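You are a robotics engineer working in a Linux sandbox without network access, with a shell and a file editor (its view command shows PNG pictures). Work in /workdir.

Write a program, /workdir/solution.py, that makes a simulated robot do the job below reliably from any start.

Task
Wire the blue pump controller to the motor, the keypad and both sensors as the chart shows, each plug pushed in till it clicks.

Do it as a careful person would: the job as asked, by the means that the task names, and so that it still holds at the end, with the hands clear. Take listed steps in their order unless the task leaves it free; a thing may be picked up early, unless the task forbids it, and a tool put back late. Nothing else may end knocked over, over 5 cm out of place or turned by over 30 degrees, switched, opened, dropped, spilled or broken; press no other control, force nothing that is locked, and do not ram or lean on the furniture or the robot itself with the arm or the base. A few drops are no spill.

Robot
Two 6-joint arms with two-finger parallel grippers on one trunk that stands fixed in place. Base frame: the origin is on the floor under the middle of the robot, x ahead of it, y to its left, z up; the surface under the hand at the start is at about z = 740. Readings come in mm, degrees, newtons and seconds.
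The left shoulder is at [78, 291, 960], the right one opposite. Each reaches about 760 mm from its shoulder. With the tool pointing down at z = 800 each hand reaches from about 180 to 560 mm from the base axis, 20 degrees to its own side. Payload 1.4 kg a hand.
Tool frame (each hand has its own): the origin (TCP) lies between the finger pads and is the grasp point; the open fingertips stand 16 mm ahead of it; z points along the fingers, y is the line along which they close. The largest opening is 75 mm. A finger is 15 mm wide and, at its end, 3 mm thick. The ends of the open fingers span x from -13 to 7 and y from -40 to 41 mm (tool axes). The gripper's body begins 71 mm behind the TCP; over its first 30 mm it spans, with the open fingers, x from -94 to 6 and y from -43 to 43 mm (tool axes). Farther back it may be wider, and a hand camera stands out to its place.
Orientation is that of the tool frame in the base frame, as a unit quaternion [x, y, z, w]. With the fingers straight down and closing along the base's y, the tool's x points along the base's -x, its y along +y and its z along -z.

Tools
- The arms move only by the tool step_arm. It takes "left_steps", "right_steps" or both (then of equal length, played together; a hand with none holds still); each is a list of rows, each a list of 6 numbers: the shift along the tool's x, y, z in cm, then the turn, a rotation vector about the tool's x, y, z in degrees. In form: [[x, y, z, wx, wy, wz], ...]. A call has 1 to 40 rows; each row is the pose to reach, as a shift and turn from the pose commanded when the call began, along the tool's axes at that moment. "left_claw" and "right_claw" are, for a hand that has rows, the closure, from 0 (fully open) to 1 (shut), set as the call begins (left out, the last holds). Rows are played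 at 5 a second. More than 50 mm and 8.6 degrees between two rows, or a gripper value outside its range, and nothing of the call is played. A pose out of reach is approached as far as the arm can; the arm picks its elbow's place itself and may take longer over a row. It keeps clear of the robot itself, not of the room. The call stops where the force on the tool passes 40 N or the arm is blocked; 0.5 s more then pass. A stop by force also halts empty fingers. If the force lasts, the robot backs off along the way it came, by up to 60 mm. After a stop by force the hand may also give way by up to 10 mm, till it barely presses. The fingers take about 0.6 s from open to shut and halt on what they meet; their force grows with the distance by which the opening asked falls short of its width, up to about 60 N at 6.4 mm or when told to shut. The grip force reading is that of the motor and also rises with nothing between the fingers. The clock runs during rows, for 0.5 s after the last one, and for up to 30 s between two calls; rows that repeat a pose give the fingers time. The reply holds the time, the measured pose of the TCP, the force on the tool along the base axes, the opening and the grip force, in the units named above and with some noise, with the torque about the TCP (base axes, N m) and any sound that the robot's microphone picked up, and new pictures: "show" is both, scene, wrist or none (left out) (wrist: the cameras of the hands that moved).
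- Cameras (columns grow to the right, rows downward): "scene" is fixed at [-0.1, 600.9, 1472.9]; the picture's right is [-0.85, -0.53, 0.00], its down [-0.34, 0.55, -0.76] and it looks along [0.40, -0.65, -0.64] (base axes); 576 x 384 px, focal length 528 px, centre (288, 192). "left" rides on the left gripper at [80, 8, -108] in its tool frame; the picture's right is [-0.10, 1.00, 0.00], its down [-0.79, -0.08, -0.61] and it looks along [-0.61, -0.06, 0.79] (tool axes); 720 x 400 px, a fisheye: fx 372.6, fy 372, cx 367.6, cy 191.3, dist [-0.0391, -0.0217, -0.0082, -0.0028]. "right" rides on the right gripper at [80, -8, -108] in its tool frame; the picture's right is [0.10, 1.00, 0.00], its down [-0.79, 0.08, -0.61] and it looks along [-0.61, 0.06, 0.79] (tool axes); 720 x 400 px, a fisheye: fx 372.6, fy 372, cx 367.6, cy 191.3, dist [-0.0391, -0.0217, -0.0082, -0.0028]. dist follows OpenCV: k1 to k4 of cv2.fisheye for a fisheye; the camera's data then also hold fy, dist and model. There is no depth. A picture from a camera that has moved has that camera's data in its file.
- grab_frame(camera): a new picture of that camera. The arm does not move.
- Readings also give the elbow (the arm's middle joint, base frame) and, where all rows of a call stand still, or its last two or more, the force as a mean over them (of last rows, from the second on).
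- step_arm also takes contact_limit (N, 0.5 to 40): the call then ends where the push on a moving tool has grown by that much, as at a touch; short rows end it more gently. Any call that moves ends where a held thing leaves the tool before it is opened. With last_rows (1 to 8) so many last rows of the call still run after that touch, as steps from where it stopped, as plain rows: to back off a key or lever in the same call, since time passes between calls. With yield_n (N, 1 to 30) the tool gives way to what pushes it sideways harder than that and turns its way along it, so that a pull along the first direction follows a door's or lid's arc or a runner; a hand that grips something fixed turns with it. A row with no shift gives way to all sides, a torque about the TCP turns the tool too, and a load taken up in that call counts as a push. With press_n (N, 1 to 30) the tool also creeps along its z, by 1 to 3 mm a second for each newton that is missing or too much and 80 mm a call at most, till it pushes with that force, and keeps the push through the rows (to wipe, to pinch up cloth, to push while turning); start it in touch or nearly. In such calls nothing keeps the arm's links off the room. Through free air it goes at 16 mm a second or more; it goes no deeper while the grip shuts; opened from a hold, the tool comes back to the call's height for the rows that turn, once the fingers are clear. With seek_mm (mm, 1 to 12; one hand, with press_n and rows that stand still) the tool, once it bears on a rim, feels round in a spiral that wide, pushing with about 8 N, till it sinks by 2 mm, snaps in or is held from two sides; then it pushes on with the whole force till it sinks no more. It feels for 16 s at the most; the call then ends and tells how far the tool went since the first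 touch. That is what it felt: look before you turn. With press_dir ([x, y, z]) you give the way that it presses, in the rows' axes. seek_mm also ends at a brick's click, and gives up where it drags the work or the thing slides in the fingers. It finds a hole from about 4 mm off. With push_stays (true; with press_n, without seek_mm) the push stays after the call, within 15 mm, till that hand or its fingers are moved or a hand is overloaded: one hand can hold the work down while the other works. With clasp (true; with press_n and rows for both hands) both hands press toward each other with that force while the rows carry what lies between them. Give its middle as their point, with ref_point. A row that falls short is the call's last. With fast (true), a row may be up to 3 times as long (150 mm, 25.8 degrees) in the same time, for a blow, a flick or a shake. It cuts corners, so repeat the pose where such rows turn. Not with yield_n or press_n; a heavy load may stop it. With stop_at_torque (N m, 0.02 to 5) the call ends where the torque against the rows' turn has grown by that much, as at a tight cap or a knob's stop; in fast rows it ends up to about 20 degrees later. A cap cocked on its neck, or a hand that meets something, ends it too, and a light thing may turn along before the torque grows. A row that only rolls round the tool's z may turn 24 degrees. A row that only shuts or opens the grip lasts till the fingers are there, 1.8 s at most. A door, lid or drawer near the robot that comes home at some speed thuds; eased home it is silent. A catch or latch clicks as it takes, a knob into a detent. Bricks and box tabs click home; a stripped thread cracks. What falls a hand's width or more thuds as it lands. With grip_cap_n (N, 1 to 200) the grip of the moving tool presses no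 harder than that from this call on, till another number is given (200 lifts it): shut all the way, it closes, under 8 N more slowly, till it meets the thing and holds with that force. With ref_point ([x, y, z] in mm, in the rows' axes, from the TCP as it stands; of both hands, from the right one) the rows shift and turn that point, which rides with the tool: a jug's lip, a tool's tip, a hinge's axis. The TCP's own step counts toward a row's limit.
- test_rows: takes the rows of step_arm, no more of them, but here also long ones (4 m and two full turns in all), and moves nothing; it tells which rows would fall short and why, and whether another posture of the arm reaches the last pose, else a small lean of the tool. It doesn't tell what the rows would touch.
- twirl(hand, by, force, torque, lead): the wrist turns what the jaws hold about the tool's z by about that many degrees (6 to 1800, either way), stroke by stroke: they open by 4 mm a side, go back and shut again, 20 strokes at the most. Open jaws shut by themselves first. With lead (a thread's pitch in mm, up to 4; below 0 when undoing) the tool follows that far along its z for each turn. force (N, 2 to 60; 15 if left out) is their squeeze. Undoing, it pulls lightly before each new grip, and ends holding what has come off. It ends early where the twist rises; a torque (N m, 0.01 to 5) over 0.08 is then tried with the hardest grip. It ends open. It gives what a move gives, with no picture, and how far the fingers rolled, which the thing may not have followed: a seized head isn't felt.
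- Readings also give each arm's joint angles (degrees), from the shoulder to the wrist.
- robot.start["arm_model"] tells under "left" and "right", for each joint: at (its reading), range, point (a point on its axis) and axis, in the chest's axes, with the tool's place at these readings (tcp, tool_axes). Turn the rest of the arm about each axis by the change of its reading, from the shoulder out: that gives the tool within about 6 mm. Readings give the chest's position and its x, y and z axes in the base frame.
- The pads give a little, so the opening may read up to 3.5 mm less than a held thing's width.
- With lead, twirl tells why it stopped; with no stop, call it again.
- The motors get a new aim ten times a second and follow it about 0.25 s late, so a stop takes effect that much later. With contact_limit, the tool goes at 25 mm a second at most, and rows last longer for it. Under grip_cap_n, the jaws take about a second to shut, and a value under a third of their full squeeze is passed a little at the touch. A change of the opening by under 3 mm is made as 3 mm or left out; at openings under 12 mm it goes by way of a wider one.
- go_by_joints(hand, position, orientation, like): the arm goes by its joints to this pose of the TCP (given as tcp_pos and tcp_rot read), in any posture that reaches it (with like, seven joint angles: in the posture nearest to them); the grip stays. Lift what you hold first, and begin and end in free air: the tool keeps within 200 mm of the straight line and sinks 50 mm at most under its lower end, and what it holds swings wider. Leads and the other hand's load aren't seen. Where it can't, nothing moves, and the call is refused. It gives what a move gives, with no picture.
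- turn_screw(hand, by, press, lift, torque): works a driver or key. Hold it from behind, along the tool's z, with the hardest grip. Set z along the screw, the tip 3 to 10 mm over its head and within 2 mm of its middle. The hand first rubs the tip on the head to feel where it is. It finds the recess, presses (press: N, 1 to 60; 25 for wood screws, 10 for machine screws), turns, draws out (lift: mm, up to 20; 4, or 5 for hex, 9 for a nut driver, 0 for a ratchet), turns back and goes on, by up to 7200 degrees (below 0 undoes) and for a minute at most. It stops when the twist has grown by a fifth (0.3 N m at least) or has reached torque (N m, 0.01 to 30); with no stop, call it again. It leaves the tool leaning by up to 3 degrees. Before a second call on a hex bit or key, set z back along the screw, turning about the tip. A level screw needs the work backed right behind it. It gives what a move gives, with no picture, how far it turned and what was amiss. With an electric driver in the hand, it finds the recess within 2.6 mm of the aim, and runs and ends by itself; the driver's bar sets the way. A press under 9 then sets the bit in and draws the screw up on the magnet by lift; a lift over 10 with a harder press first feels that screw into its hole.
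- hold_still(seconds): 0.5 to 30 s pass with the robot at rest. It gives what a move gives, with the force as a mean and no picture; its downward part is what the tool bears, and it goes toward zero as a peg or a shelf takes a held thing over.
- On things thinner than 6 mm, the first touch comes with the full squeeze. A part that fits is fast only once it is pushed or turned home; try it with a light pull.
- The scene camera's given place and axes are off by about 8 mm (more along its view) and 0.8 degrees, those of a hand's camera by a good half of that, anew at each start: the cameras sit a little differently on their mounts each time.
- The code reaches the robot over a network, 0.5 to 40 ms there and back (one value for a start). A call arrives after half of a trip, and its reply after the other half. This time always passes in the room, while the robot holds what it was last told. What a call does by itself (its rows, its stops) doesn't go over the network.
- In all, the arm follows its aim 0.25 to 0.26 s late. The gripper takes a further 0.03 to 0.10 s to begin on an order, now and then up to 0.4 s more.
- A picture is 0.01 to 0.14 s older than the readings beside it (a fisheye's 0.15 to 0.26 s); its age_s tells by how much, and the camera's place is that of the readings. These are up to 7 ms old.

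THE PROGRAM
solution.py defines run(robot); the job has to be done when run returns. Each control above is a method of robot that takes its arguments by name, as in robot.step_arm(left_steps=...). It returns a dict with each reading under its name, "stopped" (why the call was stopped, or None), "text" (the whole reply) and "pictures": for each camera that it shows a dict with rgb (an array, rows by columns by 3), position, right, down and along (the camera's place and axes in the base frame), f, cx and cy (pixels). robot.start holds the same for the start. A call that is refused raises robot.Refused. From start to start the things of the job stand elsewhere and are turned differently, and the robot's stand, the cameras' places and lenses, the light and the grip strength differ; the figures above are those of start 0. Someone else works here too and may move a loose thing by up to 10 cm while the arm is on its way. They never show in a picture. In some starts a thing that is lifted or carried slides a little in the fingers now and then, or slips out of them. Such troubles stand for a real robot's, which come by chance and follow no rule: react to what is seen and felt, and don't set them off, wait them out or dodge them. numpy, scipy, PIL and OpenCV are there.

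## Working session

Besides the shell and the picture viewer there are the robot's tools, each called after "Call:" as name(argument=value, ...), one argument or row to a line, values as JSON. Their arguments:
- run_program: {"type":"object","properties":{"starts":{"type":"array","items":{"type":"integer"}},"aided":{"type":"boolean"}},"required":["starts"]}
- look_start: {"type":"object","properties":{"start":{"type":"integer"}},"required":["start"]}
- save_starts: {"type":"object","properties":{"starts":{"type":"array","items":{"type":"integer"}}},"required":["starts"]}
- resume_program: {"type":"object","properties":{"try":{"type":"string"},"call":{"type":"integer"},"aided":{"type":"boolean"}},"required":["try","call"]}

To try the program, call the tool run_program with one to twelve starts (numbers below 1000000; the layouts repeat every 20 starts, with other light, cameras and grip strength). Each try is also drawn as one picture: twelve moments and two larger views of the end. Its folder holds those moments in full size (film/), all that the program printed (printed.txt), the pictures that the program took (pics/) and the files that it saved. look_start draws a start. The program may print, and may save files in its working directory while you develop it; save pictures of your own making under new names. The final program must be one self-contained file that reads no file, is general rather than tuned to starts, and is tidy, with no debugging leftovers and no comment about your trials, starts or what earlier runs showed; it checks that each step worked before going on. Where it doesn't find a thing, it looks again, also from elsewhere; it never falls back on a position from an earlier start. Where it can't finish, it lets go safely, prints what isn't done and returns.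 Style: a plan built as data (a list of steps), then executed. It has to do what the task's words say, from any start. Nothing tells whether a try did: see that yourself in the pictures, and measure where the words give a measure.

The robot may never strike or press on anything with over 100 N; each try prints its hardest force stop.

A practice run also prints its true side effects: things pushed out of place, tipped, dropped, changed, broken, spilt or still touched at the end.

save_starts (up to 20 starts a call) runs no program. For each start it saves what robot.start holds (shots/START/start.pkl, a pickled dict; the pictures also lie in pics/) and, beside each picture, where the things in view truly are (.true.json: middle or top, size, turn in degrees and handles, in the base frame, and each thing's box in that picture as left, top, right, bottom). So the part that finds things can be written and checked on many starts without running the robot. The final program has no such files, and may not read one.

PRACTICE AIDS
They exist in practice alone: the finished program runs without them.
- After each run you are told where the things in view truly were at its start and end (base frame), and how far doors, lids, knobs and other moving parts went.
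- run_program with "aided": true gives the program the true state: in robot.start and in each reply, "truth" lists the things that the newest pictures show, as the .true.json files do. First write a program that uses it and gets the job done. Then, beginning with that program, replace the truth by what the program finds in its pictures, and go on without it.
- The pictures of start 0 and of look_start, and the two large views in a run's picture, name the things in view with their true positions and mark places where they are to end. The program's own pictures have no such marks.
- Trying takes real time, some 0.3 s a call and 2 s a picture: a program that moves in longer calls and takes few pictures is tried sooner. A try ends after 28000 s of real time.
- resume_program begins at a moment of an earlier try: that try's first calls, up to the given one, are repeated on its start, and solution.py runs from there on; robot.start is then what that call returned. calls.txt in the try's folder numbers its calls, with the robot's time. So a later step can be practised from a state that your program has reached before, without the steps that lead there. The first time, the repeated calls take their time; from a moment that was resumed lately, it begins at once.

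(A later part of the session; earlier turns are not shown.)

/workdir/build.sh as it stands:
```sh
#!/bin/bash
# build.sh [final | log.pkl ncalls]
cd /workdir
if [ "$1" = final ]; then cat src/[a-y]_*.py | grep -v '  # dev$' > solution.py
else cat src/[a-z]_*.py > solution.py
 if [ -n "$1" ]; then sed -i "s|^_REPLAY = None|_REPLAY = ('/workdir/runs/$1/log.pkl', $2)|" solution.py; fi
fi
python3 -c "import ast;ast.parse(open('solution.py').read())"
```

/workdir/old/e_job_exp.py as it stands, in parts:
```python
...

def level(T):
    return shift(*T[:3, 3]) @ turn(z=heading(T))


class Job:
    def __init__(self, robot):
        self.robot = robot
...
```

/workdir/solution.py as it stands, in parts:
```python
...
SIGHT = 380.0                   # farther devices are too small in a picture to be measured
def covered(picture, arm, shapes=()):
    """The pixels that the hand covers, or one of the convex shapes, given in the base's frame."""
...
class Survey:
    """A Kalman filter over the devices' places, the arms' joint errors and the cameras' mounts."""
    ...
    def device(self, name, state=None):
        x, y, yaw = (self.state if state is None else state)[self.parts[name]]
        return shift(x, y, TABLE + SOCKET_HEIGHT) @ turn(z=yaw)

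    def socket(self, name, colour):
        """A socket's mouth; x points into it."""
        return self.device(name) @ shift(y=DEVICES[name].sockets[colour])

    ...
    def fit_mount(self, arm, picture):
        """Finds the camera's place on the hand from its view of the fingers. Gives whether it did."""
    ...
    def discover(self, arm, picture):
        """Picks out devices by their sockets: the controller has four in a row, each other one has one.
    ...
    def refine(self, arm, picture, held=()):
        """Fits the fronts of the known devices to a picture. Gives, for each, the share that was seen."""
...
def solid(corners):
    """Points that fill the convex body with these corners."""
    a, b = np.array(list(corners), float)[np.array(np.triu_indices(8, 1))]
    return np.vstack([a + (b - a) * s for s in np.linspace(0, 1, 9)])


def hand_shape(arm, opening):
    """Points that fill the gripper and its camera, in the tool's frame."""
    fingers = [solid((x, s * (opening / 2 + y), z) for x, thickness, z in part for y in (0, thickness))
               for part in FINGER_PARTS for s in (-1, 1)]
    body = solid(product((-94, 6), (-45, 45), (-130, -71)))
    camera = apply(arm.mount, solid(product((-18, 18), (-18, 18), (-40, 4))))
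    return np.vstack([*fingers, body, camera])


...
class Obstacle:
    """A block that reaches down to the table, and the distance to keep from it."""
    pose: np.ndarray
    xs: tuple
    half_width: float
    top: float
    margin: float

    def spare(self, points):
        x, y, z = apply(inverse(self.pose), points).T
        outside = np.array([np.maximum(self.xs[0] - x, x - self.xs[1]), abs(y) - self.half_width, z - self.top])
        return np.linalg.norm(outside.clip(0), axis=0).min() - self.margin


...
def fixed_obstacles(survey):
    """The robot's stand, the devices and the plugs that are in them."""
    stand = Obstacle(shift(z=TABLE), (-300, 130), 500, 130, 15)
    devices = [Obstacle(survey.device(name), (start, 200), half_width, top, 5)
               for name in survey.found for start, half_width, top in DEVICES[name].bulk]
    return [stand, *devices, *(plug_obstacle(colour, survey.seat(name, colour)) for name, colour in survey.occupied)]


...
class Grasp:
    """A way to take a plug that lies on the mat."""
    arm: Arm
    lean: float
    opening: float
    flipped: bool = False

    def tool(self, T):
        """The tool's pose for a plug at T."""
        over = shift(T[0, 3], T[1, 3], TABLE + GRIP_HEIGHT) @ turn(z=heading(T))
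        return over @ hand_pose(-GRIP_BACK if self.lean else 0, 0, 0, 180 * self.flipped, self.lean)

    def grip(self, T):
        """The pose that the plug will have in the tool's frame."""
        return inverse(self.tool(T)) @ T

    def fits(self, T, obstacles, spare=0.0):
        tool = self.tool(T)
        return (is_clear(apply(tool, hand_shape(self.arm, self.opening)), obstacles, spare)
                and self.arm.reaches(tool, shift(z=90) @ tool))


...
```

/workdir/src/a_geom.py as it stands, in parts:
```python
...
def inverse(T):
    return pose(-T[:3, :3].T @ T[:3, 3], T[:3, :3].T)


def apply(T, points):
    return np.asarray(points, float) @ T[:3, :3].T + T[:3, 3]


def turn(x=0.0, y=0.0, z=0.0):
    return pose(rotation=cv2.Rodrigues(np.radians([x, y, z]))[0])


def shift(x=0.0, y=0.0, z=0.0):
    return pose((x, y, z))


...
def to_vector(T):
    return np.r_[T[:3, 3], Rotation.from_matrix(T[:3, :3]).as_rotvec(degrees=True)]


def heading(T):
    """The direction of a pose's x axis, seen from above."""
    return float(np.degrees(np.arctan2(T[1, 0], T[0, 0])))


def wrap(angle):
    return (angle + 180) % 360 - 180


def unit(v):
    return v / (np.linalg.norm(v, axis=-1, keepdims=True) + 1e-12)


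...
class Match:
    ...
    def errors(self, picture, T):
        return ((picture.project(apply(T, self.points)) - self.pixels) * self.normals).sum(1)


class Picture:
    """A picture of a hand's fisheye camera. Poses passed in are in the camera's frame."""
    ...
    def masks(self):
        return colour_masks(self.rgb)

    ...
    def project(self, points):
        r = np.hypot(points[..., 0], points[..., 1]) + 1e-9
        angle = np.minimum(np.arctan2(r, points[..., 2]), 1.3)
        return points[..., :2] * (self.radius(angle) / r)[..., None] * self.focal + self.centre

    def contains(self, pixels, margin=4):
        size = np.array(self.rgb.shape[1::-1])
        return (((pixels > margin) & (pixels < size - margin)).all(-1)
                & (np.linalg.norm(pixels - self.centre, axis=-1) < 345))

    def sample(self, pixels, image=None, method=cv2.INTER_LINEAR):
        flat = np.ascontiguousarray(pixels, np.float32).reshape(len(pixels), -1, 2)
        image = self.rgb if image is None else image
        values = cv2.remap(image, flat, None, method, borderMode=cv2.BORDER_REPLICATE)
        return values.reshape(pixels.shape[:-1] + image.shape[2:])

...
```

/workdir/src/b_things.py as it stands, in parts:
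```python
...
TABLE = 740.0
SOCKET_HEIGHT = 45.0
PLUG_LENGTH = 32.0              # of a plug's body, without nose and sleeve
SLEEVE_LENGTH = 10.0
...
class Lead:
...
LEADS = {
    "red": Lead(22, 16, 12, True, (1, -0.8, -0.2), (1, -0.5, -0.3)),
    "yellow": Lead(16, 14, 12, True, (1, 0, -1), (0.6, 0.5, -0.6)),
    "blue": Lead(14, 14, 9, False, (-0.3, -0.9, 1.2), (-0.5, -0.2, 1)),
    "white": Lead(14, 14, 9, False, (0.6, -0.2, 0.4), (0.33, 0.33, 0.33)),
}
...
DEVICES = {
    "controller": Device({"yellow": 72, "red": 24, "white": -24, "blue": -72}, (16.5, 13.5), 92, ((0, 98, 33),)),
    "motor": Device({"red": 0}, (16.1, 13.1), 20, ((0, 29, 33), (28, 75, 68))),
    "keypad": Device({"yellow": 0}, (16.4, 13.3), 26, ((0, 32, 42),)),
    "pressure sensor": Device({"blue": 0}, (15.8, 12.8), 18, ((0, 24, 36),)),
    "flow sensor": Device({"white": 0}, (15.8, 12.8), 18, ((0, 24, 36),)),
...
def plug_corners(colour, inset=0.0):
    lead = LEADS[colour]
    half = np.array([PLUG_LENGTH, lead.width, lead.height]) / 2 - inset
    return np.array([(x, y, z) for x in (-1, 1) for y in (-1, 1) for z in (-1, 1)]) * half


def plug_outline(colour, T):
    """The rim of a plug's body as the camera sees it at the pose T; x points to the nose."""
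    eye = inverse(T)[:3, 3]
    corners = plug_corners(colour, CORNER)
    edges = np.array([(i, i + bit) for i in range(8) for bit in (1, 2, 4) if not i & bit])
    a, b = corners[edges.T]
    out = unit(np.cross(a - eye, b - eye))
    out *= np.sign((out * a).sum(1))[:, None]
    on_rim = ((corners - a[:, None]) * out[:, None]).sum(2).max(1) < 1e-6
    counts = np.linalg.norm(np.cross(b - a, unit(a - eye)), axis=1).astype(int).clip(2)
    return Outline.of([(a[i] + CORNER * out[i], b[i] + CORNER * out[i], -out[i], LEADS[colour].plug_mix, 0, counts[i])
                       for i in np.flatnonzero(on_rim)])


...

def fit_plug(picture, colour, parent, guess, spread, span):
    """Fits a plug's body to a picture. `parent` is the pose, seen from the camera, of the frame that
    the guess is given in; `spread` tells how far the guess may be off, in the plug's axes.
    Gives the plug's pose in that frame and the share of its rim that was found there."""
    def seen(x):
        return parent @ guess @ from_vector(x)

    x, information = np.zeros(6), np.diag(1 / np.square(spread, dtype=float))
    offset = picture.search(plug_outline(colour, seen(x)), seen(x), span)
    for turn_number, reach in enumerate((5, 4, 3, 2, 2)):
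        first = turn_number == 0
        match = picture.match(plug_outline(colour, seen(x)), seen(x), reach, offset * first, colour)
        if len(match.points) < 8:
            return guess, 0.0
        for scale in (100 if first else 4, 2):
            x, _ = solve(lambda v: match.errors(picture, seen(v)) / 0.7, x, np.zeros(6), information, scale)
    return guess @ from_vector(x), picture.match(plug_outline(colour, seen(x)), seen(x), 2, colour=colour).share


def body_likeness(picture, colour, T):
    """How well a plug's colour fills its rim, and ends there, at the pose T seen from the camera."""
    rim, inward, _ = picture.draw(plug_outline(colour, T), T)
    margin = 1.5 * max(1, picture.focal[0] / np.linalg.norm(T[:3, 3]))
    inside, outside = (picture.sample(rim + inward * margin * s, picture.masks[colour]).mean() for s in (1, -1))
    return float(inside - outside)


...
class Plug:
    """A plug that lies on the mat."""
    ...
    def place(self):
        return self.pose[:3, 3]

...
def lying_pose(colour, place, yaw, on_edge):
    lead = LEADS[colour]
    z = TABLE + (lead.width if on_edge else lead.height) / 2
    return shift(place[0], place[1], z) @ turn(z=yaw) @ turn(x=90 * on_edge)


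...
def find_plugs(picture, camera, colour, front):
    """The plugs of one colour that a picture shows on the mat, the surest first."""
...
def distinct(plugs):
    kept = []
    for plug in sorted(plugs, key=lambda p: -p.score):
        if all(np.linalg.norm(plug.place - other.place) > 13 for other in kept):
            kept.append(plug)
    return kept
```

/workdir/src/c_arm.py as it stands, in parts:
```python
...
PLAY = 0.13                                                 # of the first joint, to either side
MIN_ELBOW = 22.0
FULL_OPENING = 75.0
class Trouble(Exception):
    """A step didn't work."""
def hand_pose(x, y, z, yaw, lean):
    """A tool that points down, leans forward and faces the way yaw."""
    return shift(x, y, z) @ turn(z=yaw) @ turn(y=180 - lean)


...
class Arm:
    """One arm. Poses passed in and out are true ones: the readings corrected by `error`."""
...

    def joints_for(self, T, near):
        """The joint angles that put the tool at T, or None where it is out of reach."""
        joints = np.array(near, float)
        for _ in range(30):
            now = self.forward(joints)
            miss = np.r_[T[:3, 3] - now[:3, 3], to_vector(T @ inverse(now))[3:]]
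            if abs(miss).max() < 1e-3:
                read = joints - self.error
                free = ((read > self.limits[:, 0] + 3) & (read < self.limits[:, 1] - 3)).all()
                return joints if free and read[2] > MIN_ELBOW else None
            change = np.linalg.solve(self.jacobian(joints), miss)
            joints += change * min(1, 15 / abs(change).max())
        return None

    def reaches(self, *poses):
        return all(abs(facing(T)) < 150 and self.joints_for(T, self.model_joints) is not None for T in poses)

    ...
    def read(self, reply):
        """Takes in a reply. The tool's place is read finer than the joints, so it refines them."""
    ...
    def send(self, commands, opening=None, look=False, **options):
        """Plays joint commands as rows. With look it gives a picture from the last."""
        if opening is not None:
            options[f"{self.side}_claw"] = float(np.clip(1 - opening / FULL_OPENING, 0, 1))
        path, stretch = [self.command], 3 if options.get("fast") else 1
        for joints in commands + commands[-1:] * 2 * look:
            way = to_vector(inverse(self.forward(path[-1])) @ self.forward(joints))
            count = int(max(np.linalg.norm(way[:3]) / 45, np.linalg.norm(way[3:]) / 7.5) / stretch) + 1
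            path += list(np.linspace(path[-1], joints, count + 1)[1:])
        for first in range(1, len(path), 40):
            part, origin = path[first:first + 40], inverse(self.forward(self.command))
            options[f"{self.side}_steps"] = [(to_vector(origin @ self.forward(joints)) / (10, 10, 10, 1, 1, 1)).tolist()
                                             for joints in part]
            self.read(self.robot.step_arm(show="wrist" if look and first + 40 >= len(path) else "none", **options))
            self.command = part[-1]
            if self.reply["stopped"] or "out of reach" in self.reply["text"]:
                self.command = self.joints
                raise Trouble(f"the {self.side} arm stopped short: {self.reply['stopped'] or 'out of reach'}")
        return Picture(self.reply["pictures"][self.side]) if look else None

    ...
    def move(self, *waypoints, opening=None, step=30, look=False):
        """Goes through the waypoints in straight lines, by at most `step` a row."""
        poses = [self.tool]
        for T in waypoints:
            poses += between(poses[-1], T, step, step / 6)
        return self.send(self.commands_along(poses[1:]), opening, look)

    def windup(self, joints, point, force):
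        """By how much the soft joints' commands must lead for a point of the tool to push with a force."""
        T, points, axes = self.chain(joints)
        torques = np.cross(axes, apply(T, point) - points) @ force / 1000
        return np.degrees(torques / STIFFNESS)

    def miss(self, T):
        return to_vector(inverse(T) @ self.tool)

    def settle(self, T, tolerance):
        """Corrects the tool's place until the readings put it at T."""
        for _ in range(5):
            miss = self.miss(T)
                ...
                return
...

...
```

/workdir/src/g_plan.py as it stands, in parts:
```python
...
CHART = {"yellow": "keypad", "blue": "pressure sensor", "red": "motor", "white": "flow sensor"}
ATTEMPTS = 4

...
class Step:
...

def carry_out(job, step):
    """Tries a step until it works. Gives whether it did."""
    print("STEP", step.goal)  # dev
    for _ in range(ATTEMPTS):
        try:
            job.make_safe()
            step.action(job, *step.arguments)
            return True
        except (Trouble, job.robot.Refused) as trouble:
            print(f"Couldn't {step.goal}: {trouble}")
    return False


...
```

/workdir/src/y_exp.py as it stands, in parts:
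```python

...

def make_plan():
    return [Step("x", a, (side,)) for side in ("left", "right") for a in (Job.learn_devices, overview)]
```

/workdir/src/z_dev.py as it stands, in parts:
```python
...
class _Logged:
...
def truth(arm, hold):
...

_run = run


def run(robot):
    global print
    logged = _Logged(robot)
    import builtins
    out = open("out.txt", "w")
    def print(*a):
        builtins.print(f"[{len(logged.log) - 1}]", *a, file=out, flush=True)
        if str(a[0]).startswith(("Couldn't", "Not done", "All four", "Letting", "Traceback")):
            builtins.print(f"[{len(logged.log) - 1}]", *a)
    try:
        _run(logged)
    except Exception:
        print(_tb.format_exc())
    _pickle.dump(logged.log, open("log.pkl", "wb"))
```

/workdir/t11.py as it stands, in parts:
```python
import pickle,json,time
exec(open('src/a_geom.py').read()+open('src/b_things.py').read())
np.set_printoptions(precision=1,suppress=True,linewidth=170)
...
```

```bash
cd /workdir && mkdir -p old/v1 && cp src/* old/v1/ && rm src/y_exp.py && python3 - <<'EOF'
import re
p='src/b_things.py'; s=open(p).read()
s=s.replace('"blue": Lead(14, 14, 9,','"blue": Lead(14, 14, 10,').replace('"white": Lead(14, 14, 9,','"white": Lead(14, 14, 10,')
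s=s.replace('''def plug_outline(colour, T):''','''def plug_hull(colour, T, margin):
    """The corners of a box round a plug at T, with its nose and its sleeve."""
    corners = plug_corners(colour, -margin)
    corners[:, 0] += np.where(corners[:, 0] > 0, LEADS[colour].nose, -SLEEVE_LENGTH)
    return apply(T, corners)


def plug_outline(colour, T):''')
s=s.replace('''def fit_plug(picture, colour, parent, guess, spread, span):''','''def fit_plug(picture, colour, parent, guess, spread, span, noise=0.7):''')
s=s.replace('match.errors(picture, seen(v)) / 0.7, x','match.errors(picture, seen(v)) / noise, x')
s=s.replace('''    the guess is given in; `spread` tells how far the guess may be off, in the plug's axes.
''','''    the guess is given in; `spread` tells how far the guess may be off, in the plug's axes, and `noise`
    how far the rim may be, in pixels.
''')
open(p,'w').write(s)

p='src/c_arm.py'; s=open(p).read()
s=s.replace('''    def joints_for(self, T, near):
        """The joint angles that put the tool at T, or None where it is out of reach."""''','''    def joints_for(self, T, near, spare=-2.0):
        """The joint angles that put the tool at T, so far within their limits, or None."""''')
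s=s.replace('''free = ((read > self.limits[:, 0] + 3) & (read < self.limits[:, 1] - 3)).all()
                return joints if free and read[2] > MIN_ELBOW else None''','''free = ((read > self.limits[:, 0] + spare) & (read < self.limits[:, 1] - spare)).all()
                return joints if free and read[2] > MIN_ELBOW + spare else None''')
s=s.replace('MIN_ELBOW = 22.0','MIN_ELBOW = 19.0')
s=s.replace('self.joints_for(T, self.model_joints) is not None for T in poses)','self.joints_for(T, self.model_joints, 3) is not None for T in poses)')
s=s.replace('''        for joints in commands + commands[-1:] * 2 * look:
''','''        for joints in np.clip(commands + commands[-1:] * 2 * look, *self.limits.T):
''')
open(p,'w').write(s)
EOF
cat > src/e_room.py <<'EOF'


# ---------------------------------------------------------------- room for the hand

FINGER_PARTS = (((6, 3, 16), (-6, 3, 15), (6, 7, -8), (-28, 10, -14)),          # x, thickness and z
                ((6, 7, -8), (-28, 10, -14), (6, 29, -62), (-55, 29, -55)))
LOW_GRIP = 18.0                 # the tool's height over the mat with the fingertips just clear of it
HIGH_GRIP = 21.5                # and with them clear of the cords
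GRIP_BACK = 8.0                 # of a leaning tool behind the middle of the plug's body
CELL = 2.0                      # of the map of the mat


def solid(corners):
    """Points that fill the convex body with these corners."""
    a, b = np.array(list(corners), float)[np.array(np.triu_indices(8, 1))]
    return np.vstack([a + (b - a) * s for s in np.linspace(0, 1, 9)])


def hand_shape(arm, opening):
    """Points that fill the gripper and its camera, in the tool's frame."""
    fingers = [solid((x, s * (opening / 2 + y), z) for x, thickness, z in part for y in (0, thickness))
               for part in FINGER_PARTS for s in (-1, 1)]
    body = solid(product((-94, 6), (-45, 45), (-130, -71)))
    camera = apply(arm.mount, solid(product((-18, 18), (-18, 18), (-40, 4))))
    return np.vstack([*fingers, body, camera])


@dataclass
class Obstacle:
    """A block that reaches down to the table, and the distance to keep from it."""
    pose: np.ndarray
    xs: tuple
    half_width: float
    top: float
    margin: float

    def spare(self, points):
        x, y, z = apply(inverse(self.pose), points).T
        outside = np.array([np.maximum(self.xs[0] - x, x - self.xs[1]), abs(y) - self.half_width, z - self.top])
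        return np.linalg.norm(outside.clip(0), axis=0).min() - self.margin


def plug_obstacle(colour, T, cord=0):
    """A plug, with so much of its cord."""
    lead = LEADS[colour]
    ends = (-PLUG_LENGTH / 2 - SLEEVE_LENGTH - cord, PLUG_LENGTH / 2 + lead.nose)
    return Obstacle(level(T), ends, lead.width / 2, lead.height / 2, 3)


def fixed_obstacles(survey):
    """The robot's stand, the devices and the plugs that are in them."""
    stand = Obstacle(shift(z=TABLE), (-300, 130), 500, 130, 15)
    devices = [Obstacle(survey.device(name), (start, 200), half_width, top, 5)
               for name in survey.found for start, half_width, top in DEVICES[name].bulk]
    plugs = [plug_obstacle(colour, survey.seat(name, colour), 30) for name, colour in survey.occupied]
    return [stand, *devices, *plugs]


def is_clear(points, obstacles, spare=0.0):
    return all(obstacle.spare(points) > spare for obstacle in obstacles)


class MatMap:
    """Where the pictures have shown bare mat before the devices, and where cords."""

    def __init__(self, controller):
        self.frame = controller @ shift(-360, -500, 2 - SOCKET_HEIGHT)
        x, y = np.meshgrid(np.arange(0, 356, CELL), np.arange(0, 1000, CELL))
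        self.places = apply(self.frame, np.stack([x, y, 0 * x], -1))
        self.bare, self.cords = np.zeros((2, *x.shape), np.float32)

    def update(self, arm, picture, plugs):
        """Takes in a picture, but for what the hand and the plugs hide."""
        places = apply(inverse(arm.camera), self.places)
        pixels = picture.project(places)
        hidden = covered(picture, arm, [plug_hull(plug.colour, plug.pose, 1.5) for plug in plugs])
        seen = (picture.contains(pixels) & (np.linalg.norm(places, axis=-1) < SIGHT)
                & (picture.sample(pixels, hidden, cv2.INTER_NEAREST) == 0))
        self.bare[seen] = picture.sample(pixels, picture.masks["mat"])[seen]
        self.cords[seen] = picture.sample(pixels, np.max([picture.masks[colour] for colour in LEADS], axis=0))[seen]

    def patch(self, layer, T, xs, half_width):
        """A layer's cells in a rectangle round the pose T."""
        x, y = np.meshgrid(np.arange(*xs, CELL), np.arange(-half_width, half_width + 1, CELL))
        cells = apply(inverse(self.frame) @ level(T), np.stack([x, y, 0 * x], -1))[..., :2] / CELL
        return cv2.remap(layer, cells.astype(np.float32), None, cv2.INTER_LINEAR)

    def is_bare(self, colour, T):
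        """Whether a plug at T would lie on bare mat, with room for the fingers."""
        return self.patch(self.bare, T, (-28, 29), LEADS[colour].width / 2 + 16).mean() > 0.98

    def cord_under(self, grasp, T):
        """Whether the fingers would catch a cord as they take a plug at T."""
        middle = -3 if grasp.lean else -grasp.back
        return self.patch(self.cords, T, (middle - 11, middle + 12), grasp.opening / 2 + 4).sum() > 4


@dataclass
class Grasp:
    """A way to take a plug that lies on the mat."""
    arm: Arm
    opening: float
    lean: float = 0.0           # forward, along the plug
    back: float = 0.0           # of the tool behind the middle of the plug's body
    roll: float = 0.0           # about the plug's length
    flipped: bool = False

    def tool(self, T, above=0.0):
        """The tool's pose for a plug at T, or on the way there."""
        height = TABLE + (LOW_GRIP if self.lean else HIGH_GRIP) - T[2, 3]
        return level(T) @ turn(x=self.roll) @ hand_pose(-self.back, 0, height + above, 180 * self.flipped, self.lean)

    def grip(self, T):
        """The pose that the plug will have in the tool's frame."""
        return squared(inverse(self.tool(T)) @ T)

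    def fits(self, T, obstacles, spare=0.0):
        return (is_clear(apply(self.tool(T), hand_shape(self.arm, self.opening)), obstacles, spare)
                and self.arm.reaches(self.tool(T), self.tool(T, 90)))


def squared(grip):
    """A plug's pose in the tool's frame once the flat fingers have centred it and turned it square."""
    side = 1 + np.argmax(abs(grip[1, 1:3]))
    axes = grip[:3, :3] * [[1], [0], [1]]
    axes[:, side] = (0, np.sign(grip[1, side]), 0)
    u, _, v = np.linalg.svd(axes)
    return pose(grip[:3, 3] * (1, 0, 1), u @ v)
EOF
python3 - <<'EOF'
p='/workdir/src/a_geom.py'; s=open(p).read()
s=s.replace('''def wrap(angle):''','''def level(T):
    """The upright pose with the same place and heading."""
    return shift(*T[:3, 3]) @ turn(z=heading(T))


def wrap(angle):''')
open(p,'w').write(s)
EOF
cat > src/f_job.py <<'EOF'


# ---------------------------------------------------------------- the work

TRAVEL = TABLE + 110            # of the empty hand
CARRY = TABLE + 80              # of the hand with a plug
LEANS = (35, 30, 40, 26)        # of the hand while it holds a plug level for its socket
CLEARANCES = (20, 14, 10)       # by how much the fingers open wider than the plug
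SURVEY_VIEWS = ((130, 150, 890, 0, 33), (90, 250, 835, 0, 35), (80, 130, 850, -45, 25),    # before the controller,
                (90, 40, 830, 0, 38), (100, 20, 850, 30, 25))                              # beside it, z, yaw, lean
APPROACH = ((60, 50, 25), (30, 0, 12), (12, 0, 0))      # of the plug's nose before its socket, beside it and over it
AIMS = ((0, 0), (0, 0), (0, 1.3), (0, -1.3), (1.3, 0), (-1.3, 0))      # beside and over the socket's middle
STROKES = ((14, 2, 0, 0), (18, 2, 0, 0), (22, 2, 0, 0), (28, 1, 0, 0),     # force, rows for which it lasts, pitch, yaw
           (28, 1, 1.5, 0), (28, 1, 0, 1.5), (28, 1, 0, -1.5), (28, 1, -1.5, 0), (34, 1, 0, 0), (34, 1, 1.5, 0))
SNUG = (1.5, 0.3, 1.2, 0.4, 1.5, 0.4)       # how far a held plug may be from where it was taken
SLID = (5, 0.3, 5, 0.4, 12, 0.4)            # and after it has slid
SURE = 1.75                     # score of a plug that was seen well
ARCHES = 210.0                  # how far before the devices the cords of the inner leads come to lie


def lifted(T, height):
    return shift(z=max(height - T[2, 3], 0)) @ T


def view_of(x, y):
    """The tool's pose from which its camera looks down on a place of the mat."""
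    lean = np.interp(x, (250, 450), (-10, 10))
    return hand_pose(x - 30 - 3 * lean, y, TABLE + 150, 0, lean)


@dataclass
class Hold:
    """A plug between an arm's fingers."""
    arm: Arm
    colour: str
    taken: np.ndarray           # its pose in the tool's frame, as it was taken
    grip: np.ndarray            # and as it was last seen
    device: str = None          # at whose socket it is

    @property
    def pose(self):
        return self.arm.tool @ self.grip

    @property
    def gap(self):
        """By how much the fingers stand wider than the plug."""
        lead = LEADS[self.colour]
        return self.arm.opening - abs(self.grip[1, 1:3]) @ (lead.width, lead.height)

    def tool(self, T):
        """The tool's pose that puts the plug at T."""
        return T @ inverse(self.grip)


class Job:
    def __init__(self, robot):
        self.robot = robot
        self.arms = {side: Arm(robot, side) for side in ("left", "right")}
        self.survey = Survey(list(self.arms.values()))
        self.mounted = set()    # sides whose camera has been measured on the hand
        self.loose = []         # the other plugs that were last seen on the mat
        self.mat = None
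        self.hold = None

    # ------------------------------------------------------------ getting about

    @property
    def controller(self):
        return self.survey.device("controller")

    def travel(self, arm, T, **options):
        """Goes to T over the top of everything."""
        height = CARRY if self.hold else TRAVEL
        ends = [lifted(U, height) for U in (arm.tool, T) if U[2, 3] < height - 5]
        return arm.move(*ends, T, **options)

    def park(self, side):
        arm = self.arms[side]
        T = hand_pose(290, arm.sign * 380, TABLE + 220, 0, 10)
        if np.linalg.norm(arm.miss(T)[:3]) > 40:
            self.travel(arm, T)

    def use(self, arm):
        """Gives an arm, with the other one out of its way."""
        self.park("left" if arm.side == "right" else "right")
        return arm

    def arm_for(self, colour):
        """The arm on whose side of the controller a lead's device stands."""
        return self.arms["left" if self.survey.device(CHART[colour])[1, 3] > self.controller[1, 3] else "right"]

    def look(self, arm, picture):
        held = [apply(self.hold.pose, plug_corners(self.hold.colour, -4))] if self.hold else []
        before = arm.tool  # dev
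        shares = self.survey.refine(arm, picture, held)
        print("look", {k[:4]: round(v, 2) for k, v in shares.items()}, arm.tool[:3, 3] - before[:3, 3])  # dev
        return shares

    # ------------------------------------------------------------ finding things

    def learn_devices(self, side):
        """Finds the devices on one side, and calibrates that side's arm against them."""
        arm = self.use(self.arms[side])
        if side in self.mounted or self.survey.fit_mount(arm, Picture(self.robot.start["pictures"][side])):
            self.mounted.add(side)
        for x, y in product((390, 320), (120, 10, 230, -100)):
            picture = self.travel(arm, hand_pose(x, arm.sign * y, TABLE + 150, 0, 33), look=True)
            if side in self.mounted or self.survey.fit_mount(arm, picture):
                self.mounted.add(side)
                if self.survey.discover(arm, picture):
                    self.look(arm, picture)
                    break
        else:
            raise Trouble("the controller wasn't found")
        for back, beside, z, yaw, lean in SURVEY_VIEWS:
            T = hand_pose(self.controller[0, 3] - back, self.controller[1, 3] + arm.sign * beside, z, arm.sign * yaw, lean)
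            if arm.reaches(T):
                picture = arm.move(T, look=True)
                if len(self.survey.found) < len(DEVICES):
                    self.survey.discover(arm, picture)
                self.look(arm, picture)
        print({name: self.survey.state[self.survey.parts[name]] for name in self.survey.found}, arm.error)  # dev

    def plugs_in(self, arm, picture):
        """The loose plugs that a picture shows."""
        eye = arm.camera[:3, 3]
        seats = [self.survey.seat(name, colour)[:3, 3] for name, colour in self.survey.occupied]
        return [plug for colour in LEADS if self.loose_ends(colour)
                for plug in find_plugs(picture, arm.camera, colour, self.controller[0, 3])
                if all(np.linalg.norm(np.cross(seat - eye, unit(plug.place - eye))) > 14 for seat in seats)]

    def loose_ends(self, colour):
        return 2 - sum(colour == other for _, other in self.survey.occupied)

    def search(self, colour):
        """Looks over the mat until it has seen a lead's loose plugs."""
        arm, (front, middle) = self.use(self.arm_for(colour)), self.controller[:2, 3]
        self.loose, self.mat, plugs = [], MatMap(self.controller), []
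        for beside in (100, -50, 250, -200, 380):
            for T in (view_of(front - back, middle + arm.sign * beside) for back in (100, 220)):
                if arm.reaches(T):
                    picture = self.travel(arm, T, opening=FULL_OPENING, look=True)
                    self.look(arm, picture)
                    self.loose = distinct(self.loose + self.plugs_in(arm, picture))
                    self.mat.update(arm, picture, self.loose)
            print("seen", [(p.colour, p.place[:2].round(), round(heading(p.pose)), p.on_edge, round(p.score, 2)) for p in self.loose])  # dev
            plugs = [plug for plug in self.loose if plug.colour == colour][:self.loose_ends(colour)]
            if sum(plug.score > SURE for plug in plugs) == self.loose_ends(colour):
                break
        if not plugs:
            raise Trouble(f"no loose {colour} plug was found")
        return [plug for plug in plugs if plug.score > SURE] or plugs

    def find(self, device, colour):
        """The loose plug that gets to a device without its cord crossing itself."""
        plugs = self.search(colour)
        other = CHART[colour] if device == "controller" else "controller"
        side = np.sign(self.survey.socket(device, colour)[1, 3] - self.survey.socket(other, colour)[1, 3])
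        way = sum(plug.pose[:3, 0] for plug in plugs)
        chosen = max(plugs, key=lambda plug: side * np.cross(way, plug.place)[2])
        self.loose = [plug for plug in self.loose if plug is not chosen]
        return chosen

    # ------------------------------------------------------------ taking a plug

    def obstacles(self):
        return fixed_obstacles(self.survey) + [plug_obstacle(plug.colour, plug.pose) for plug in self.loose]

    def leaning_grasp(self, colour, T, spare=0.0, mind_cords=False):
        """A grasp with which a plug at T can go into either of its sockets, or None."""
        arm, obstacles = self.arm_for(colour), self.obstacles()
        seats = [self.survey.seat(name, colour) for name in (CHART[colour], "controller")]
        for clearance, lean in product(CLEARANCES, LEANS):
            grasp = Grasp(arm, LEADS[colour].width + clearance, lean, GRIP_BACK)
            if (not (mind_cords and self.mat.cord_under(grasp, T)) and grasp.fits(T, obstacles, spare)
                    and arm.reaches(*(seat @ inverse(grasp.grip(T)) for seat in seats))):
                return grasp
        return None

    def free_spot(self, hold, near, keep_out=()):
        """A pose on the mat, close to `near`, where a held plug can be laid and then taken well; or None."""
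        colour, arm, obstacles = hold.colour, hold.arm, self.obstacles()
        hand, body = hand_shape(arm, LEADS[colour].width + 12), solid(plug_corners(colour))
        steps = np.arange(-150, 151, 15)
        spots = sorted(product(steps, steps, range(-80, 81, 20)),
                       key=lambda spot: np.hypot(*spot[:2]) + 0.5 * abs(wrap(spot[2] - heading(near))))
        for dx, dy, yaw in spots:
            T = lying_pose(colour, near[:2, 3] + (dx, dy), yaw, False)
            if (self.mat.is_bare(colour, T) and is_clear(apply(T, body), keep_out)
                    and is_clear(apply(T, body), obstacles, 20) and is_clear(apply(hold.tool(T), hand), obstacles)
                    and arm.reaches(hold.tool(T), shift(z=70) @ hold.tool(T))
                    and all(self.leaning_grasp(colour, T @ turn(z=twist), 4) for twist in (-12, 12))):
                return T
        return None

    def upright_grasp(self, plug, near, keep_out):
        """A grasp from above with which a plug can be laid out close to `near`, and the spot for it."""
        colour, T, obstacles = plug.colour, plug.pose, self.obstacles()
        arms = sorted(self.arms.values(), key=lambda arm: arm is not self.arm_for(colour))
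        for roll, arm, flipped in product((0, 12, -12, 22, -22), arms, (False, True)):
            grasps = [Grasp(arm, LEADS[colour].width + clearance, 0, back, roll, flipped)
                      for clearance, back in product(CLEARANCES, (0, 8, -8))]
            grasps.sort(key=lambda grasp: self.mat.cord_under(grasp, T))
            grasp = next((grasp for grasp in grasps if grasp.fits(T, obstacles)), None)
            if grasp:
                spot = self.free_spot(Hold(arm, colour, grasp.grip(T), grasp.grip(T)), near, keep_out)
                if spot is not None:
                    return grasp, spot
        raise Trouble(f"no hand has room at the {colour} plug")

    def home_in(self, plug, grasp, above):
        """Looks at a plug from so far above a grasp, and corrects its pose."""
        arm, colour, T = self.use(grasp.arm), plug.colour, grasp.tool(plug.pose, above)
        near = np.linalg.norm(arm.miss(T)[:3]) < 40
        picture = (Arm.move if near else self.travel)(arm, T, opening=grasp.opening, look=True)
        self.look(arm, picture)
        T, share = fit_plug(picture, colour, inverse(arm.camera), plug.pose, (6, 6, 2, 2, 2, 8), 20)
        body = body_likeness(picture, colour, inverse(arm.camera) @ T)
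        print("hover", round(share, 2), round(body, 2), to_vector(inverse(plug.pose) @ T), T[:3, 3], round(heading(T)))  # dev
        if share < 0.5 or body < 0.45:
            raise Trouble(f"the {colour} plug isn't where it was seen")
        self.mat.update(arm, picture, [*self.loose, Plug(colour, T, share)])
        plug.pose = lying_pose(colour, T[:3, 3], heading(T), False)
        dump(self, plug)  # dev

    def pick(self, plug, grasp):
        """Takes a plug that the hand hovers over, and lifts it."""
        arm, colour = grasp.arm, plug.colour
        print("pick", colour, plug.place, round(heading(plug.pose)), arm.side, grasp.opening, grasp.lean, grasp.back, grasp.roll, grasp.flipped)  # dev
        self.home_in(plug, grasp, 20)
        if not grasp.fits(plug.pose, fixed_obstacles(self.survey), -4):
            raise Trouble(f"the hand has no room at the {colour} plug")
        arm.settle(grasp.tool(plug.pose, 18), 2)
        arm.move(grasp.tool(plug.pose, 3), step=8)
        arm.settle(grasp.tool(plug.pose), 1.3)
        print("miss", arm.miss(grasp.tool(plug.pose)))  # dev
        arm.hold(4, opening=0)
        grip = squared(inverse(arm.tool) @ plug.pose)
        hold = Hold(arm, colour, grip, grip)
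        if not -3 < hold.gap < (-0.25 if grasp.lean else 2):
            opening = arm.opening
            arm.hold(3, opening=grasp.opening)
            raise Trouble(f"the fingers shut to {opening:.1f} mm on the {colour} plug")
        self.hold = hold
        self.measure_grip(arm.move(grasp.tool(plug.pose, CARRY - arm.tool[2, 3]), step=15, look=True))

    def measure_grip(self, picture):
        """Finds how the plug sits between the fingers."""
        hold = self.hold
        (grip, share), (slid, slid_share) = (
            fit_plug(picture, hold.colour, inverse(hold.arm.mount), hold.taken, spread, span, 2.0)
            for spread, span in ((SNUG, 10), (SLID, 25)))
        print("grip", round(share, 2), to_vector(inverse(hold.taken) @ grip), round(slid_share, 2), to_vector(inverse(hold.taken) @ slid), hold.arm.opening, apply(inverse(grip), (0, 0, 0)))  # dev
        if slid_share > share + 0.12:
            hold.taken, grip, share = slid, slid, slid_share
        if share < 0.4 or abs(hold.gap + 1) > 3:
            raise Trouble(f"the {hold.colour} plug isn't seen between the fingers")
        hold.grip = grip

    def set_down(self, T):
        """Lays the held plug on the mat at T."""
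        hold, arm = self.hold, self.hold.arm
        print("set down", T[:3, 3], round(heading(T)))  # dev
        lowest = apply(hold.tool(T), hand_shape(arm, arm.opening))[:, 2].min()
        tool = shift(z=max(1, TABLE + 1.5 - lowest)) @ hold.tool(T)
        self.travel(arm, shift(z=10) @ tool, step=20)
        arm.move(tool, step=6)
        self.let_go()

    def let_go(self):
        hold, self.hold = self.hold, None
        hold.arm.send([hold.arm.joints] * 4, opening=LEADS[hold.colour].width + 12)
        hold.arm.move(shift(z=35) @ hold.arm.tool, step=12)

    def lay_out(self, plug, near, keep_out=()):
        """Moves a plug to a free spot close to `near`."""
        grasp, spot = self.upright_grasp(plug, near, keep_out)
        self.home_in(plug, grasp, 45)
        self.pick(plug, grasp)
        self.set_down(spot)
        plug.pose = spot

    def fetch(self, plug):
        """Takes a plug with the leaning hand. Where that has no room, it lays the plug out first."""
        for last in (False, False, True):
            grasp = self.leaning_grasp(plug.colour, plug.pose)
            if grasp:
                self.home_in(plug, grasp, 45)
                grasp = self.leaning_grasp(plug.colour, plug.pose, mind_cords=not last)
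            if grasp:
                return self.pick(plug, grasp)
            if not last:
                self.lay_out(plug, plug.pose)
        raise Trouble(f"the {plug.colour} plug couldn't be laid out")

    def put_aside(self, colour):
        """Gets a lead's loose plug out from where the cords of the inner leads will lie."""
        arches = Obstacle(self.controller, (-ARCHES, 0), 240, 0, 0.5)
        for _ in range(3):
            plug = self.find("controller", colour)
            if is_clear(plug_hull(colour, plug.pose, -7), [arches]):
                return
            sign = self.arm_for(colour).sign
            self.lay_out(plug, self.controller @ shift(-ARCHES - 30, sign * 140) @ turn(z=-sign * 80), [arches])
        raise Trouble(f"the {colour} plug doesn't stay aside")

    # ------------------------------------------------------------ plugging it in

    def aim(self, device, gap, beside=0.0, over=0.0, pitch=0.0, yaw=0.0):
        """The tool's pose that holds the plug's nose so far before its socket."""
        hold = self.hold
        nose = self.survey.socket(device, hold.colour) @ shift(-gap, beside, over) @ turn(y=pitch, z=yaw)
        return hold.tool(nose @ shift(-LEADS[hold.colour].nose - PLUG_LENGTH / 2))

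    def nose(self):
        """Where the readings put the held plug's nose: inside its socket, beside its middle and over it."""
        hold = self.hold
        mouth = self.survey.socket(hold.device, hold.colour)
        return apply(inverse(mouth) @ hold.pose, (PLUG_LENGTH / 2 + LEADS[hold.colour].nose, 0, 0))

    def line_up(self, device, views):
        """Brings the held plug before its socket, measuring both at each stop."""
        arm = self.hold.arm
        side = np.sign(self.hold.pose[1, 3] - self.survey.seat(device, self.hold.colour)[1, 3])
        for gap, beside, over in views:
            T = self.aim(device, gap, side * beside, over)
            picture = arm.move(T, step=30 if beside else 10, look=True)
            print("lined", arm.miss(T), arm.force)  # dev
            if np.linalg.norm(arm.miss(T)[:3]) > 12:
                raise Trouble(f"the {self.hold.colour} plug is held back")
            self.look(arm, picture)
            self.measure_grip(picture)

    def feed(self, device, offset):
        """Slides the plug's nose up to its socket, and lightly against it."""
        hold = self.hold
        hold.device = device
        for gap in (6, 3, 0, -3, -3, -3):
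            hold.arm.move(self.aim(device, gap, *offset), step=3)
            depth, astray = self.nose()[0], np.linalg.norm(self.nose()[1:] - offset)
            print("feed", gap, self.nose(), to_vector(inverse(self.survey.seat(device, hold.colour)) @ hold.pose)[3:], truth(hold.arm, hold))  # dev
            if gap < 0 and (astray < 1 or depth > 2):
                break
        if astray > 5:
            raise Trouble(f"the {hold.colour} plug is pulled aside")

    def stroke(self, peak, rows, *aim):
        """One short push along the socket's axis, or a pull. Gives whether a click was heard."""
        hold, arm = self.hold, self.hold.arm
        way = np.sign(peak) * self.survey.seat(hold.device, hold.colour)[:3, 0]
        joints = arm.joints_for(self.aim(hold.device, -self.nose()[0] - np.sign(peak), *aim), arm.true_joints)
        if joints is None:
            raise Trouble(f"the {arm.side} arm doesn't reach the {hold.device}")
        nose = apply(hold.grip, (PLUG_LENGTH / 2 + LEADS[hold.colour].nose, 0, 0))
        flank = [(10 + abs(peak)) / 2] * (abs(peak) > 24)
        forces = [5, 10, *flank, *[abs(peak)] * rows, *flank, 10, 6, 3, 0, 0]
        arm.send([joints - arm.error + arm.windup(joints, nose, way * force) for force in forces], fast=True)
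        print("stroke", peak, aim, self.nose(), to_vector(inverse(self.survey.seat(hold.device, hold.colour)) @ hold.pose)[3:], arm.reply.get("heard"), arm.opening, truth(arm, hold))  # dev
        return arm.reply.get("heard") in ("snap", "click")

    def push_home(self, offset):
        """Pushes ever harder, and rocks a plug that binds. Gives whether it clicked."""
        for peak, rows, pitch, yaw in STROKES:
            if self.stroke(peak, rows, *offset, pitch, yaw):
                return True
            if peak > 14 and self.nose()[0] < 2.5:
                break
        return False

    def withdraw(self):
        """Draws the held plug out of its socket."""
        hold = self.hold
        for peak in (12, 16, 20, 24):
            if self.nose()[0] > 2.5:
                self.stroke(-peak, 2)
        if self.nose()[0] > 2.5:
            raise Trouble(f"the {hold.colour} plug is stuck in the {hold.device}")
        hold.arm.move(self.aim(hold.device, 20), step=10)
        hold.device = None

    def connect(self, device, colour):
        self.fetch(self.find(device, colour))
        views = APPROACH
        for offset in AIMS:
            self.line_up(device, views)
            self.feed(device, offset)
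            if self.push_home(offset):
                self.survey.occupied.add((device, colour))
                self.let_go()
                self.check(device, colour)  # dev
                return
            self.withdraw()
            views = APPROACH[1:]
        raise Trouble(f"the {colour} plug doesn't go into the {device}")

    def check(self, device, colour):
        """Looks at a socket from above."""
        arm = self.use(self.arm_for(colour))
        picture = self.travel(arm, self.survey.socket(device, colour) @ hand_pose(-70, 0, 65, 0, 12), opening=FULL_OPENING, look=True)
        self.look(arm, picture)
        seat = self.survey.seat(device, colour)
        T, share = fit_plug(picture, colour, inverse(arm.camera), seat, (6, 1, 0.7, 1, 1.5, 1.5), 10)
        print("check", device, colour, round(share, 2), round(body_likeness(picture, colour, inverse(arm.camera) @ T), 2), to_vector(inverse(seat) @ T))  # dev

    def make_safe(self):
        """Frees the hand after a step has failed."""
        hold = self.hold
        if hold and hold.arm.opening > 5:
            try:
                if hold.device:
                    self.withdraw()
                spot = self.free_spot(hold, hold.pose)
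                below = (min(hold.pose[0, 3], self.controller[0, 3] - 110), hold.pose[1, 3])
                self.set_down(lying_pose(hold.colour, below, heading(hold.pose), False) if spot is None else spot)
            except Trouble as trouble:
                print(f"Letting go where the plug is: {trouble}")
        if self.hold:
            self.let_go()
EOF
python3 - <<'EOF'
p='/workdir/src/g_plan.py'; s=open(p).read()
a=s.index('def make_plan'); b=s.index('def carry_out')
s=s[:a]+'''def make_plan():
    """The outer leads are closed last, so that no plug has to be fetched from under a fixed cord."""
    def plug_in(colour, name):
        return Step(f"plug the {colour} lead into the {name}", Job.connect, (name, colour))

    sides = ("left", "right")
    plan = [Step(f"find the devices with the {side} hand", Job.learn_devices, (side,)) for side in sides]
    for colour in OUTER_LEADS:
        plan += [plug_in(colour, CHART[colour]), Step(f"put the other {colour} plug aside", Job.put_aside, (colour,))]
    for colour in INNER_LEADS:
        plan += [plug_in(colour, CHART[colour]), plug_in(colour, "controller")]
    plan += [plug_in(colour, "controller") for colour in reversed(OUTER_LEADS)]
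    plan += [Step(f"see that the {colour} plug is home in the {name}", Job.check, (name, colour))
             for colour in ("white", "blue", "yellow", "red") for name in (CHART[colour], "controller")]
    return plan + [Step(f"take the {side} hand clear", Job.park, (side,)) for side in sides]


'''+s[b:]
s=s.replace('ATTEMPTS = 4','OUTER_LEADS, INNER_LEADS = ("white", "red"), ("blue", "yellow")\nATTEMPTS = 5')
open(p,'w').write(s)
p='/workdir/src/z_dev.py'; s=open(p).read()
s=s.replace('''_run = run
''','''_N = [0]


def dump(job, plug):
    m = job.mat
    im = np.dstack([m.cords * 255, m.bare * 120 + m.cords * 255, m.cords * 255]).clip(0, 255).astype(np.uint8)
    for p, col in [(q, (255, 128, 0)) for q in job.loose] + [(plug, (0, 0, 255))]:
        c = apply(inverse(m.frame), plug_hull(p.colour, p.pose, 0))[:, :2] / CELL
        cv2.polylines(im, [cv2.convexHull(c.round().astype(np.int32))], True, col)
    cv2.imwrite(f"map{_N[0]():03d}.png", im.transpose(1, 0, 2)[::-1, ::-1])


_run = run
''').replace('''    import builtins
''','''    _N[0] = lambda: len(logged.log) - 1
    import builtins
''')
open(p,'w').write(s)
EOF
./build.sh && wc -l solution.py
```

```text
1477 solution.py
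```

Call:
run_program(
  starts=[0,2,8,13],
  aided=true,
)

```text
start 0: the program ran to its end; ended at 646 s after 255 calls; force stops 0; side effects: none; picture: runs/018_start0/film.png
truly, at the start (base frame, mm): red lead middle [351.0, 233.0, 742.0]; red plug middle [323.0, 103.0, 748.0], turned 177.0 degrees; red plug middle [367.0, 101.0, 748.0], turned 177.0 degrees; yellow lead middle [426.0, 293.0, 743.0]; yellow plug middle [422.0, 184.0, 747.0], turned -170.0 degrees; yellow plug middle [465.0, 192.0, 747.0], turned -170.0 degrees; blue lead middle [426.0, -41.0, 743.0]; blue plug middle [421.0, 66.0, 747.0], turned -9.0 degrees; blue plug middle [465.0, 59.0, 747.0], turned -10.0 degrees; white lead middle [455.0, -206.0, 743.0]; white plug middle [421.0, -78.0, 747.0], turned 6.0 degrees; white plug middle [465.0, -74.0, 747.0], turned 5.0 degrees
truly, at the end (base frame, mm): red lead middle [419.0, 217.0, 762.0]; red plug middle [525.0, 74.0, 784.0], turned -90.0 degrees; red plug middle [525.0, 360.0, 784.0], turned -90.0 degrees; yellow lead middle [424.0, 181.0, 763.0]; yellow plug middle [525.0, 122.0, 785.0], turned -90.0 degrees; yellow plug middle [525.0, 240.0, 785.0], turned -90.0 degrees; blue lead middle [424.0, -81.0, 763.0]; blue plug middle [524.0, -22.0, 785.0], turned -90.0 degrees; blue plug middle [524.0, -140.0, 785.0], turned -90.0 degrees; white lead middle [425.0, -115.0, 765.0]; white plug middle [524.0, 26.0, 785.0], turned -90.0 degrees; white plug middle [524.0, -260.0, 785.0], turned -90.0 degrees
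[130] Couldn't plug the blue lead into the controller: the blue plug isn't where it was seen
[255] All four leads are plugged in.

start 2: the program ran to its end; ended at 614 s after 258 calls; force stops 0; side effects: none; picture: runs/018_start2/film.png
truly, at the start (base frame, mm): red lead middle [392.0, 304.0, 742.0]; red plug middle [333.0, 185.0, 748.0], turned 163.0 degrees; red plug middle [375.0, 172.0, 748.0], turned 163.0 degrees; yellow lead middle [463.0, 238.0, 743.0]; yellow plug middle [428.0, 135.0, 747.0], turned 172.0 degrees; yellow plug middle [471.0, 129.0, 747.0], turned 172.0 degrees; blue lead middle [457.0, -73.0, 743.0]; blue plug middle [439.0, 32.0, 747.0], turned -2.0 degrees; blue plug middle [483.0, 31.0, 747.0], turned -2.0 degrees; white lead middle [360.0, -35.0, 742.0]; white plug middle [311.0, 87.0, 747.0], turned 12.0 degrees; white plug middle [354.0, 97.0, 747.0], turned 12.0 degrees
truly, at the end (base frame, mm): red lead middle [419.0, 266.0, 762.0]; red plug middle [525.0, 124.0, 784.0], turned -90.0 degrees; red plug middle [525.0, 410.0, 784.0], turned -89.0 degrees; yellow lead middle [424.0, 231.0, 763.0]; yellow plug middle [525.0, 172.0, 785.0], turned -90.0 degrees; yellow plug middle [525.0, 290.0, 785.0], turned -90.0 degrees; blue lead middle [424.0, -32.0, 762.0]; blue plug middle [524.0, 28.0, 785.0], turned -90.0 degrees; blue plug middle [523.0, -90.0, 784.0], turned -90.0 degrees; white lead middle [420.0, -67.0, 763.0]; white plug middle [524.0, 76.0, 785.0], turned -90.0 degrees; white plug middle [524.0, -210.0, 785.0], turned -90.0 degrees
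[241] Couldn't plug the white lead into the controller: the right arm doesn't reach [499.  54. 850.]
[243] Couldn't plug the white lead into the controller: no loose white plug was found
[245] Couldn't plug the white lead into the controller: no loose white plug was found
[247] Couldn't plug the white lead into the controller: no loose white plug was found
[249] Couldn't plug the white lead into the controller: no loose white plug was found
[250] Couldn't see that the white plug is home in the controller: the right arm doesn't reach [475.  26. 850.]
[250] Couldn't see that the white plug is home in the controller: the right arm doesn't reach [475.  26. 850.]
[250] Couldn't see that the white plug is home in the controller: the right arm doesn't reach [475.  26. 850.]
[250] Couldn't see that the white plug is home in the controller: the right arm doesn't reach [475.  26. 850.]
[250] Couldn't see that the white plug is home in the controller: the right arm doesn't reach [475.  26. 850.]
[258] Not done: plug the white lead into the controller; see that the white plug is home in the controller

start 8: the program ran to its end; ended at 683 s after 285 calls; force stops 0; side effects: none; picture: runs/018_start8/film.png
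truly, at the start (base frame, mm): red lead middle [372.0, 92.0, 743.0]; red plug middle [298.0, -18.0, 748.0], turned 154.0 degrees; red plug middle [335.0, -34.0, 748.0], turned 159.0 degrees; yellow lead middle [396.0, 57.0, 745.0]; yellow plug middle [412.0, -51.0, 747.0], turned -159.0 degrees; yellow plug middle [454.0, -34.0, 747.0], turned -161.0 degrees; blue lead middle [338.0, -252.0, 744.0]; blue plug middle [376.0, -152.0, 747.0], turned -34.0 degrees; blue plug middle [413.0, -175.0, 747.0], turned -31.0 degrees; white lead middle [326.0, -266.0, 744.0]; white plug middle [260.0, -152.0, 747.0], turned 20.0 degrees; white plug middle [293.0, -138.0, 747.0], turned 23.0 degrees
truly, at the end (base frame, mm): red lead middle [397.0, 76.0, 768.0]; red plug middle [475.0, -76.0, 784.0], turned -90.0 degrees; red plug middle [475.0, 209.0, 785.0], turned -89.0 degrees; yellow lead middle [408.0, 79.0, 764.0]; yellow plug middle [475.0, -28.0, 785.0], turned -90.0 degrees; yellow plug middle [475.0, 90.0, 785.0], turned -90.0 degrees; blue lead middle [379.0, -252.0, 762.0]; blue plug middle [474.0, -172.0, 785.0], turned -90.0 degrees; blue plug middle [474.0, -290.0, 785.0], turned -90.0 degrees; white lead middle [378.0, -266.0, 768.0]; white plug middle [474.0, -124.0, 785.0], turned -90.0 degrees; white plug middle [474.0, -410.0, 785.0], turned -91.0 degrees
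[285] All four leads are plugged in.

start 13: the program ran to its end; ended at 854 s after 309 calls; force stops 0; side effects: tr motor lead a on the floor; tr motor lead b on the floor; picture: runs/018_start13/film.png
truly, at the start (base frame, mm): red lead middle [327.0, 144.0, 742.0]; red plug middle [266.0, 26.0, 748.0], turned 162.0 degrees; red plug middle [308.0, 12.0, 748.0], turned 162.0 degrees; yellow lead middle [376.0, 32.0, 743.0]; yellow plug middle [391.0, -76.0, 747.0], turned -161.0 degrees; yellow plug middle [432.0, -61.0, 747.0], turned -161.0 degrees; blue lead middle [432.0, -370.0, 743.0]; blue plug middle [413.0, -265.0, 747.0], turned -1.0 degrees; blue plug middle [457.0, -266.0, 747.0], turned -1.0 degrees; white lead middle [287.0, -271.0, 742.0]; white plug middle [296.0, -139.0, 747.0], turned -13.0 degrees; white plug middle [339.0, -150.0, 747.0], turned -13.0 degrees
truly, at the end (base frame, mm): red lead middle [214.0, 41.0, 56.0]; yellow lead middle [374.0, 31.0, 763.0]; yellow plug middle [475.0, -28.0, 785.0], turned -90.0 degrees; yellow plug middle [475.0, 90.0, 785.0], turned -90.0 degrees; blue lead middle [374.0, -231.0, 763.0]; blue plug middle [474.0, -172.0, 785.0], turned -90.0 degrees; blue plug middle [474.0, -290.0, 785.0], turned -90.0 degrees; white lead middle [294.0, -405.0, 752.0]; white plug middle [232.0, -244.0, 747.0], turned 1.0 degrees; white plug middle [474.0, -410.0, 785.0], turned -90.0 degrees
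[75] Couldn't plug the red lead into the motor: the red plug isn't where it was seen
[96] Couldn't plug the red lead into the motor: the red plug isn't where it was seen
[102] Couldn't plug the red lead into the motor: no loose red plug was found
[108] Couldn't plug the red lead into the motor: no loose red plug was found
[114] Couldn't plug the red lead into the motor: no loose red plug was found
[120] Couldn't put the other red plug aside: no loose red plug was found
[126] Couldn't put the other red plug aside: no loose red plug was found
[132] Couldn't put the other red plug aside: no loose red plug was found
[138] Couldn't put the other red plug aside: no loose red plug was found
[144] Couldn't put the other red plug aside: no loose red plug was found
[259] Couldn't plug the red lead into the controller: no loose red plug was found
[265] Couldn't plug the red lead into the controller: no loose red plug was found
[271] Couldn't plug the red lead into the controller: no loose red plug was found
[277] Couldn't plug the red lead into the controller: no loose red plug was found
[283] Couldn't plug the red lead into the controller: no loose red plug was found
[287] Couldn't plug the white lead into the controller: the right arm stopped short: out of reach
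[290] Couldn't plug the white lead into the controller: the right arm stopped short: out of reach
[293] Couldn't plug the white lead into the controller: the right arm stopped short: out of reach
[296] Couldn't plug the white lead into the controller: the right arm stopped short: out of reach
[299] Couldn't plug the white lead into the controller: the right arm stopped short: out of reach
[309] Not done: plug the red lead into the motor; put the other red plug aside; plug the red lead into the controller; plug the white lead into the controller
```

```bash
ls /workdir/runs | tail -4
```

```text
018_start0
018_start13
018_start2
018_start8
```

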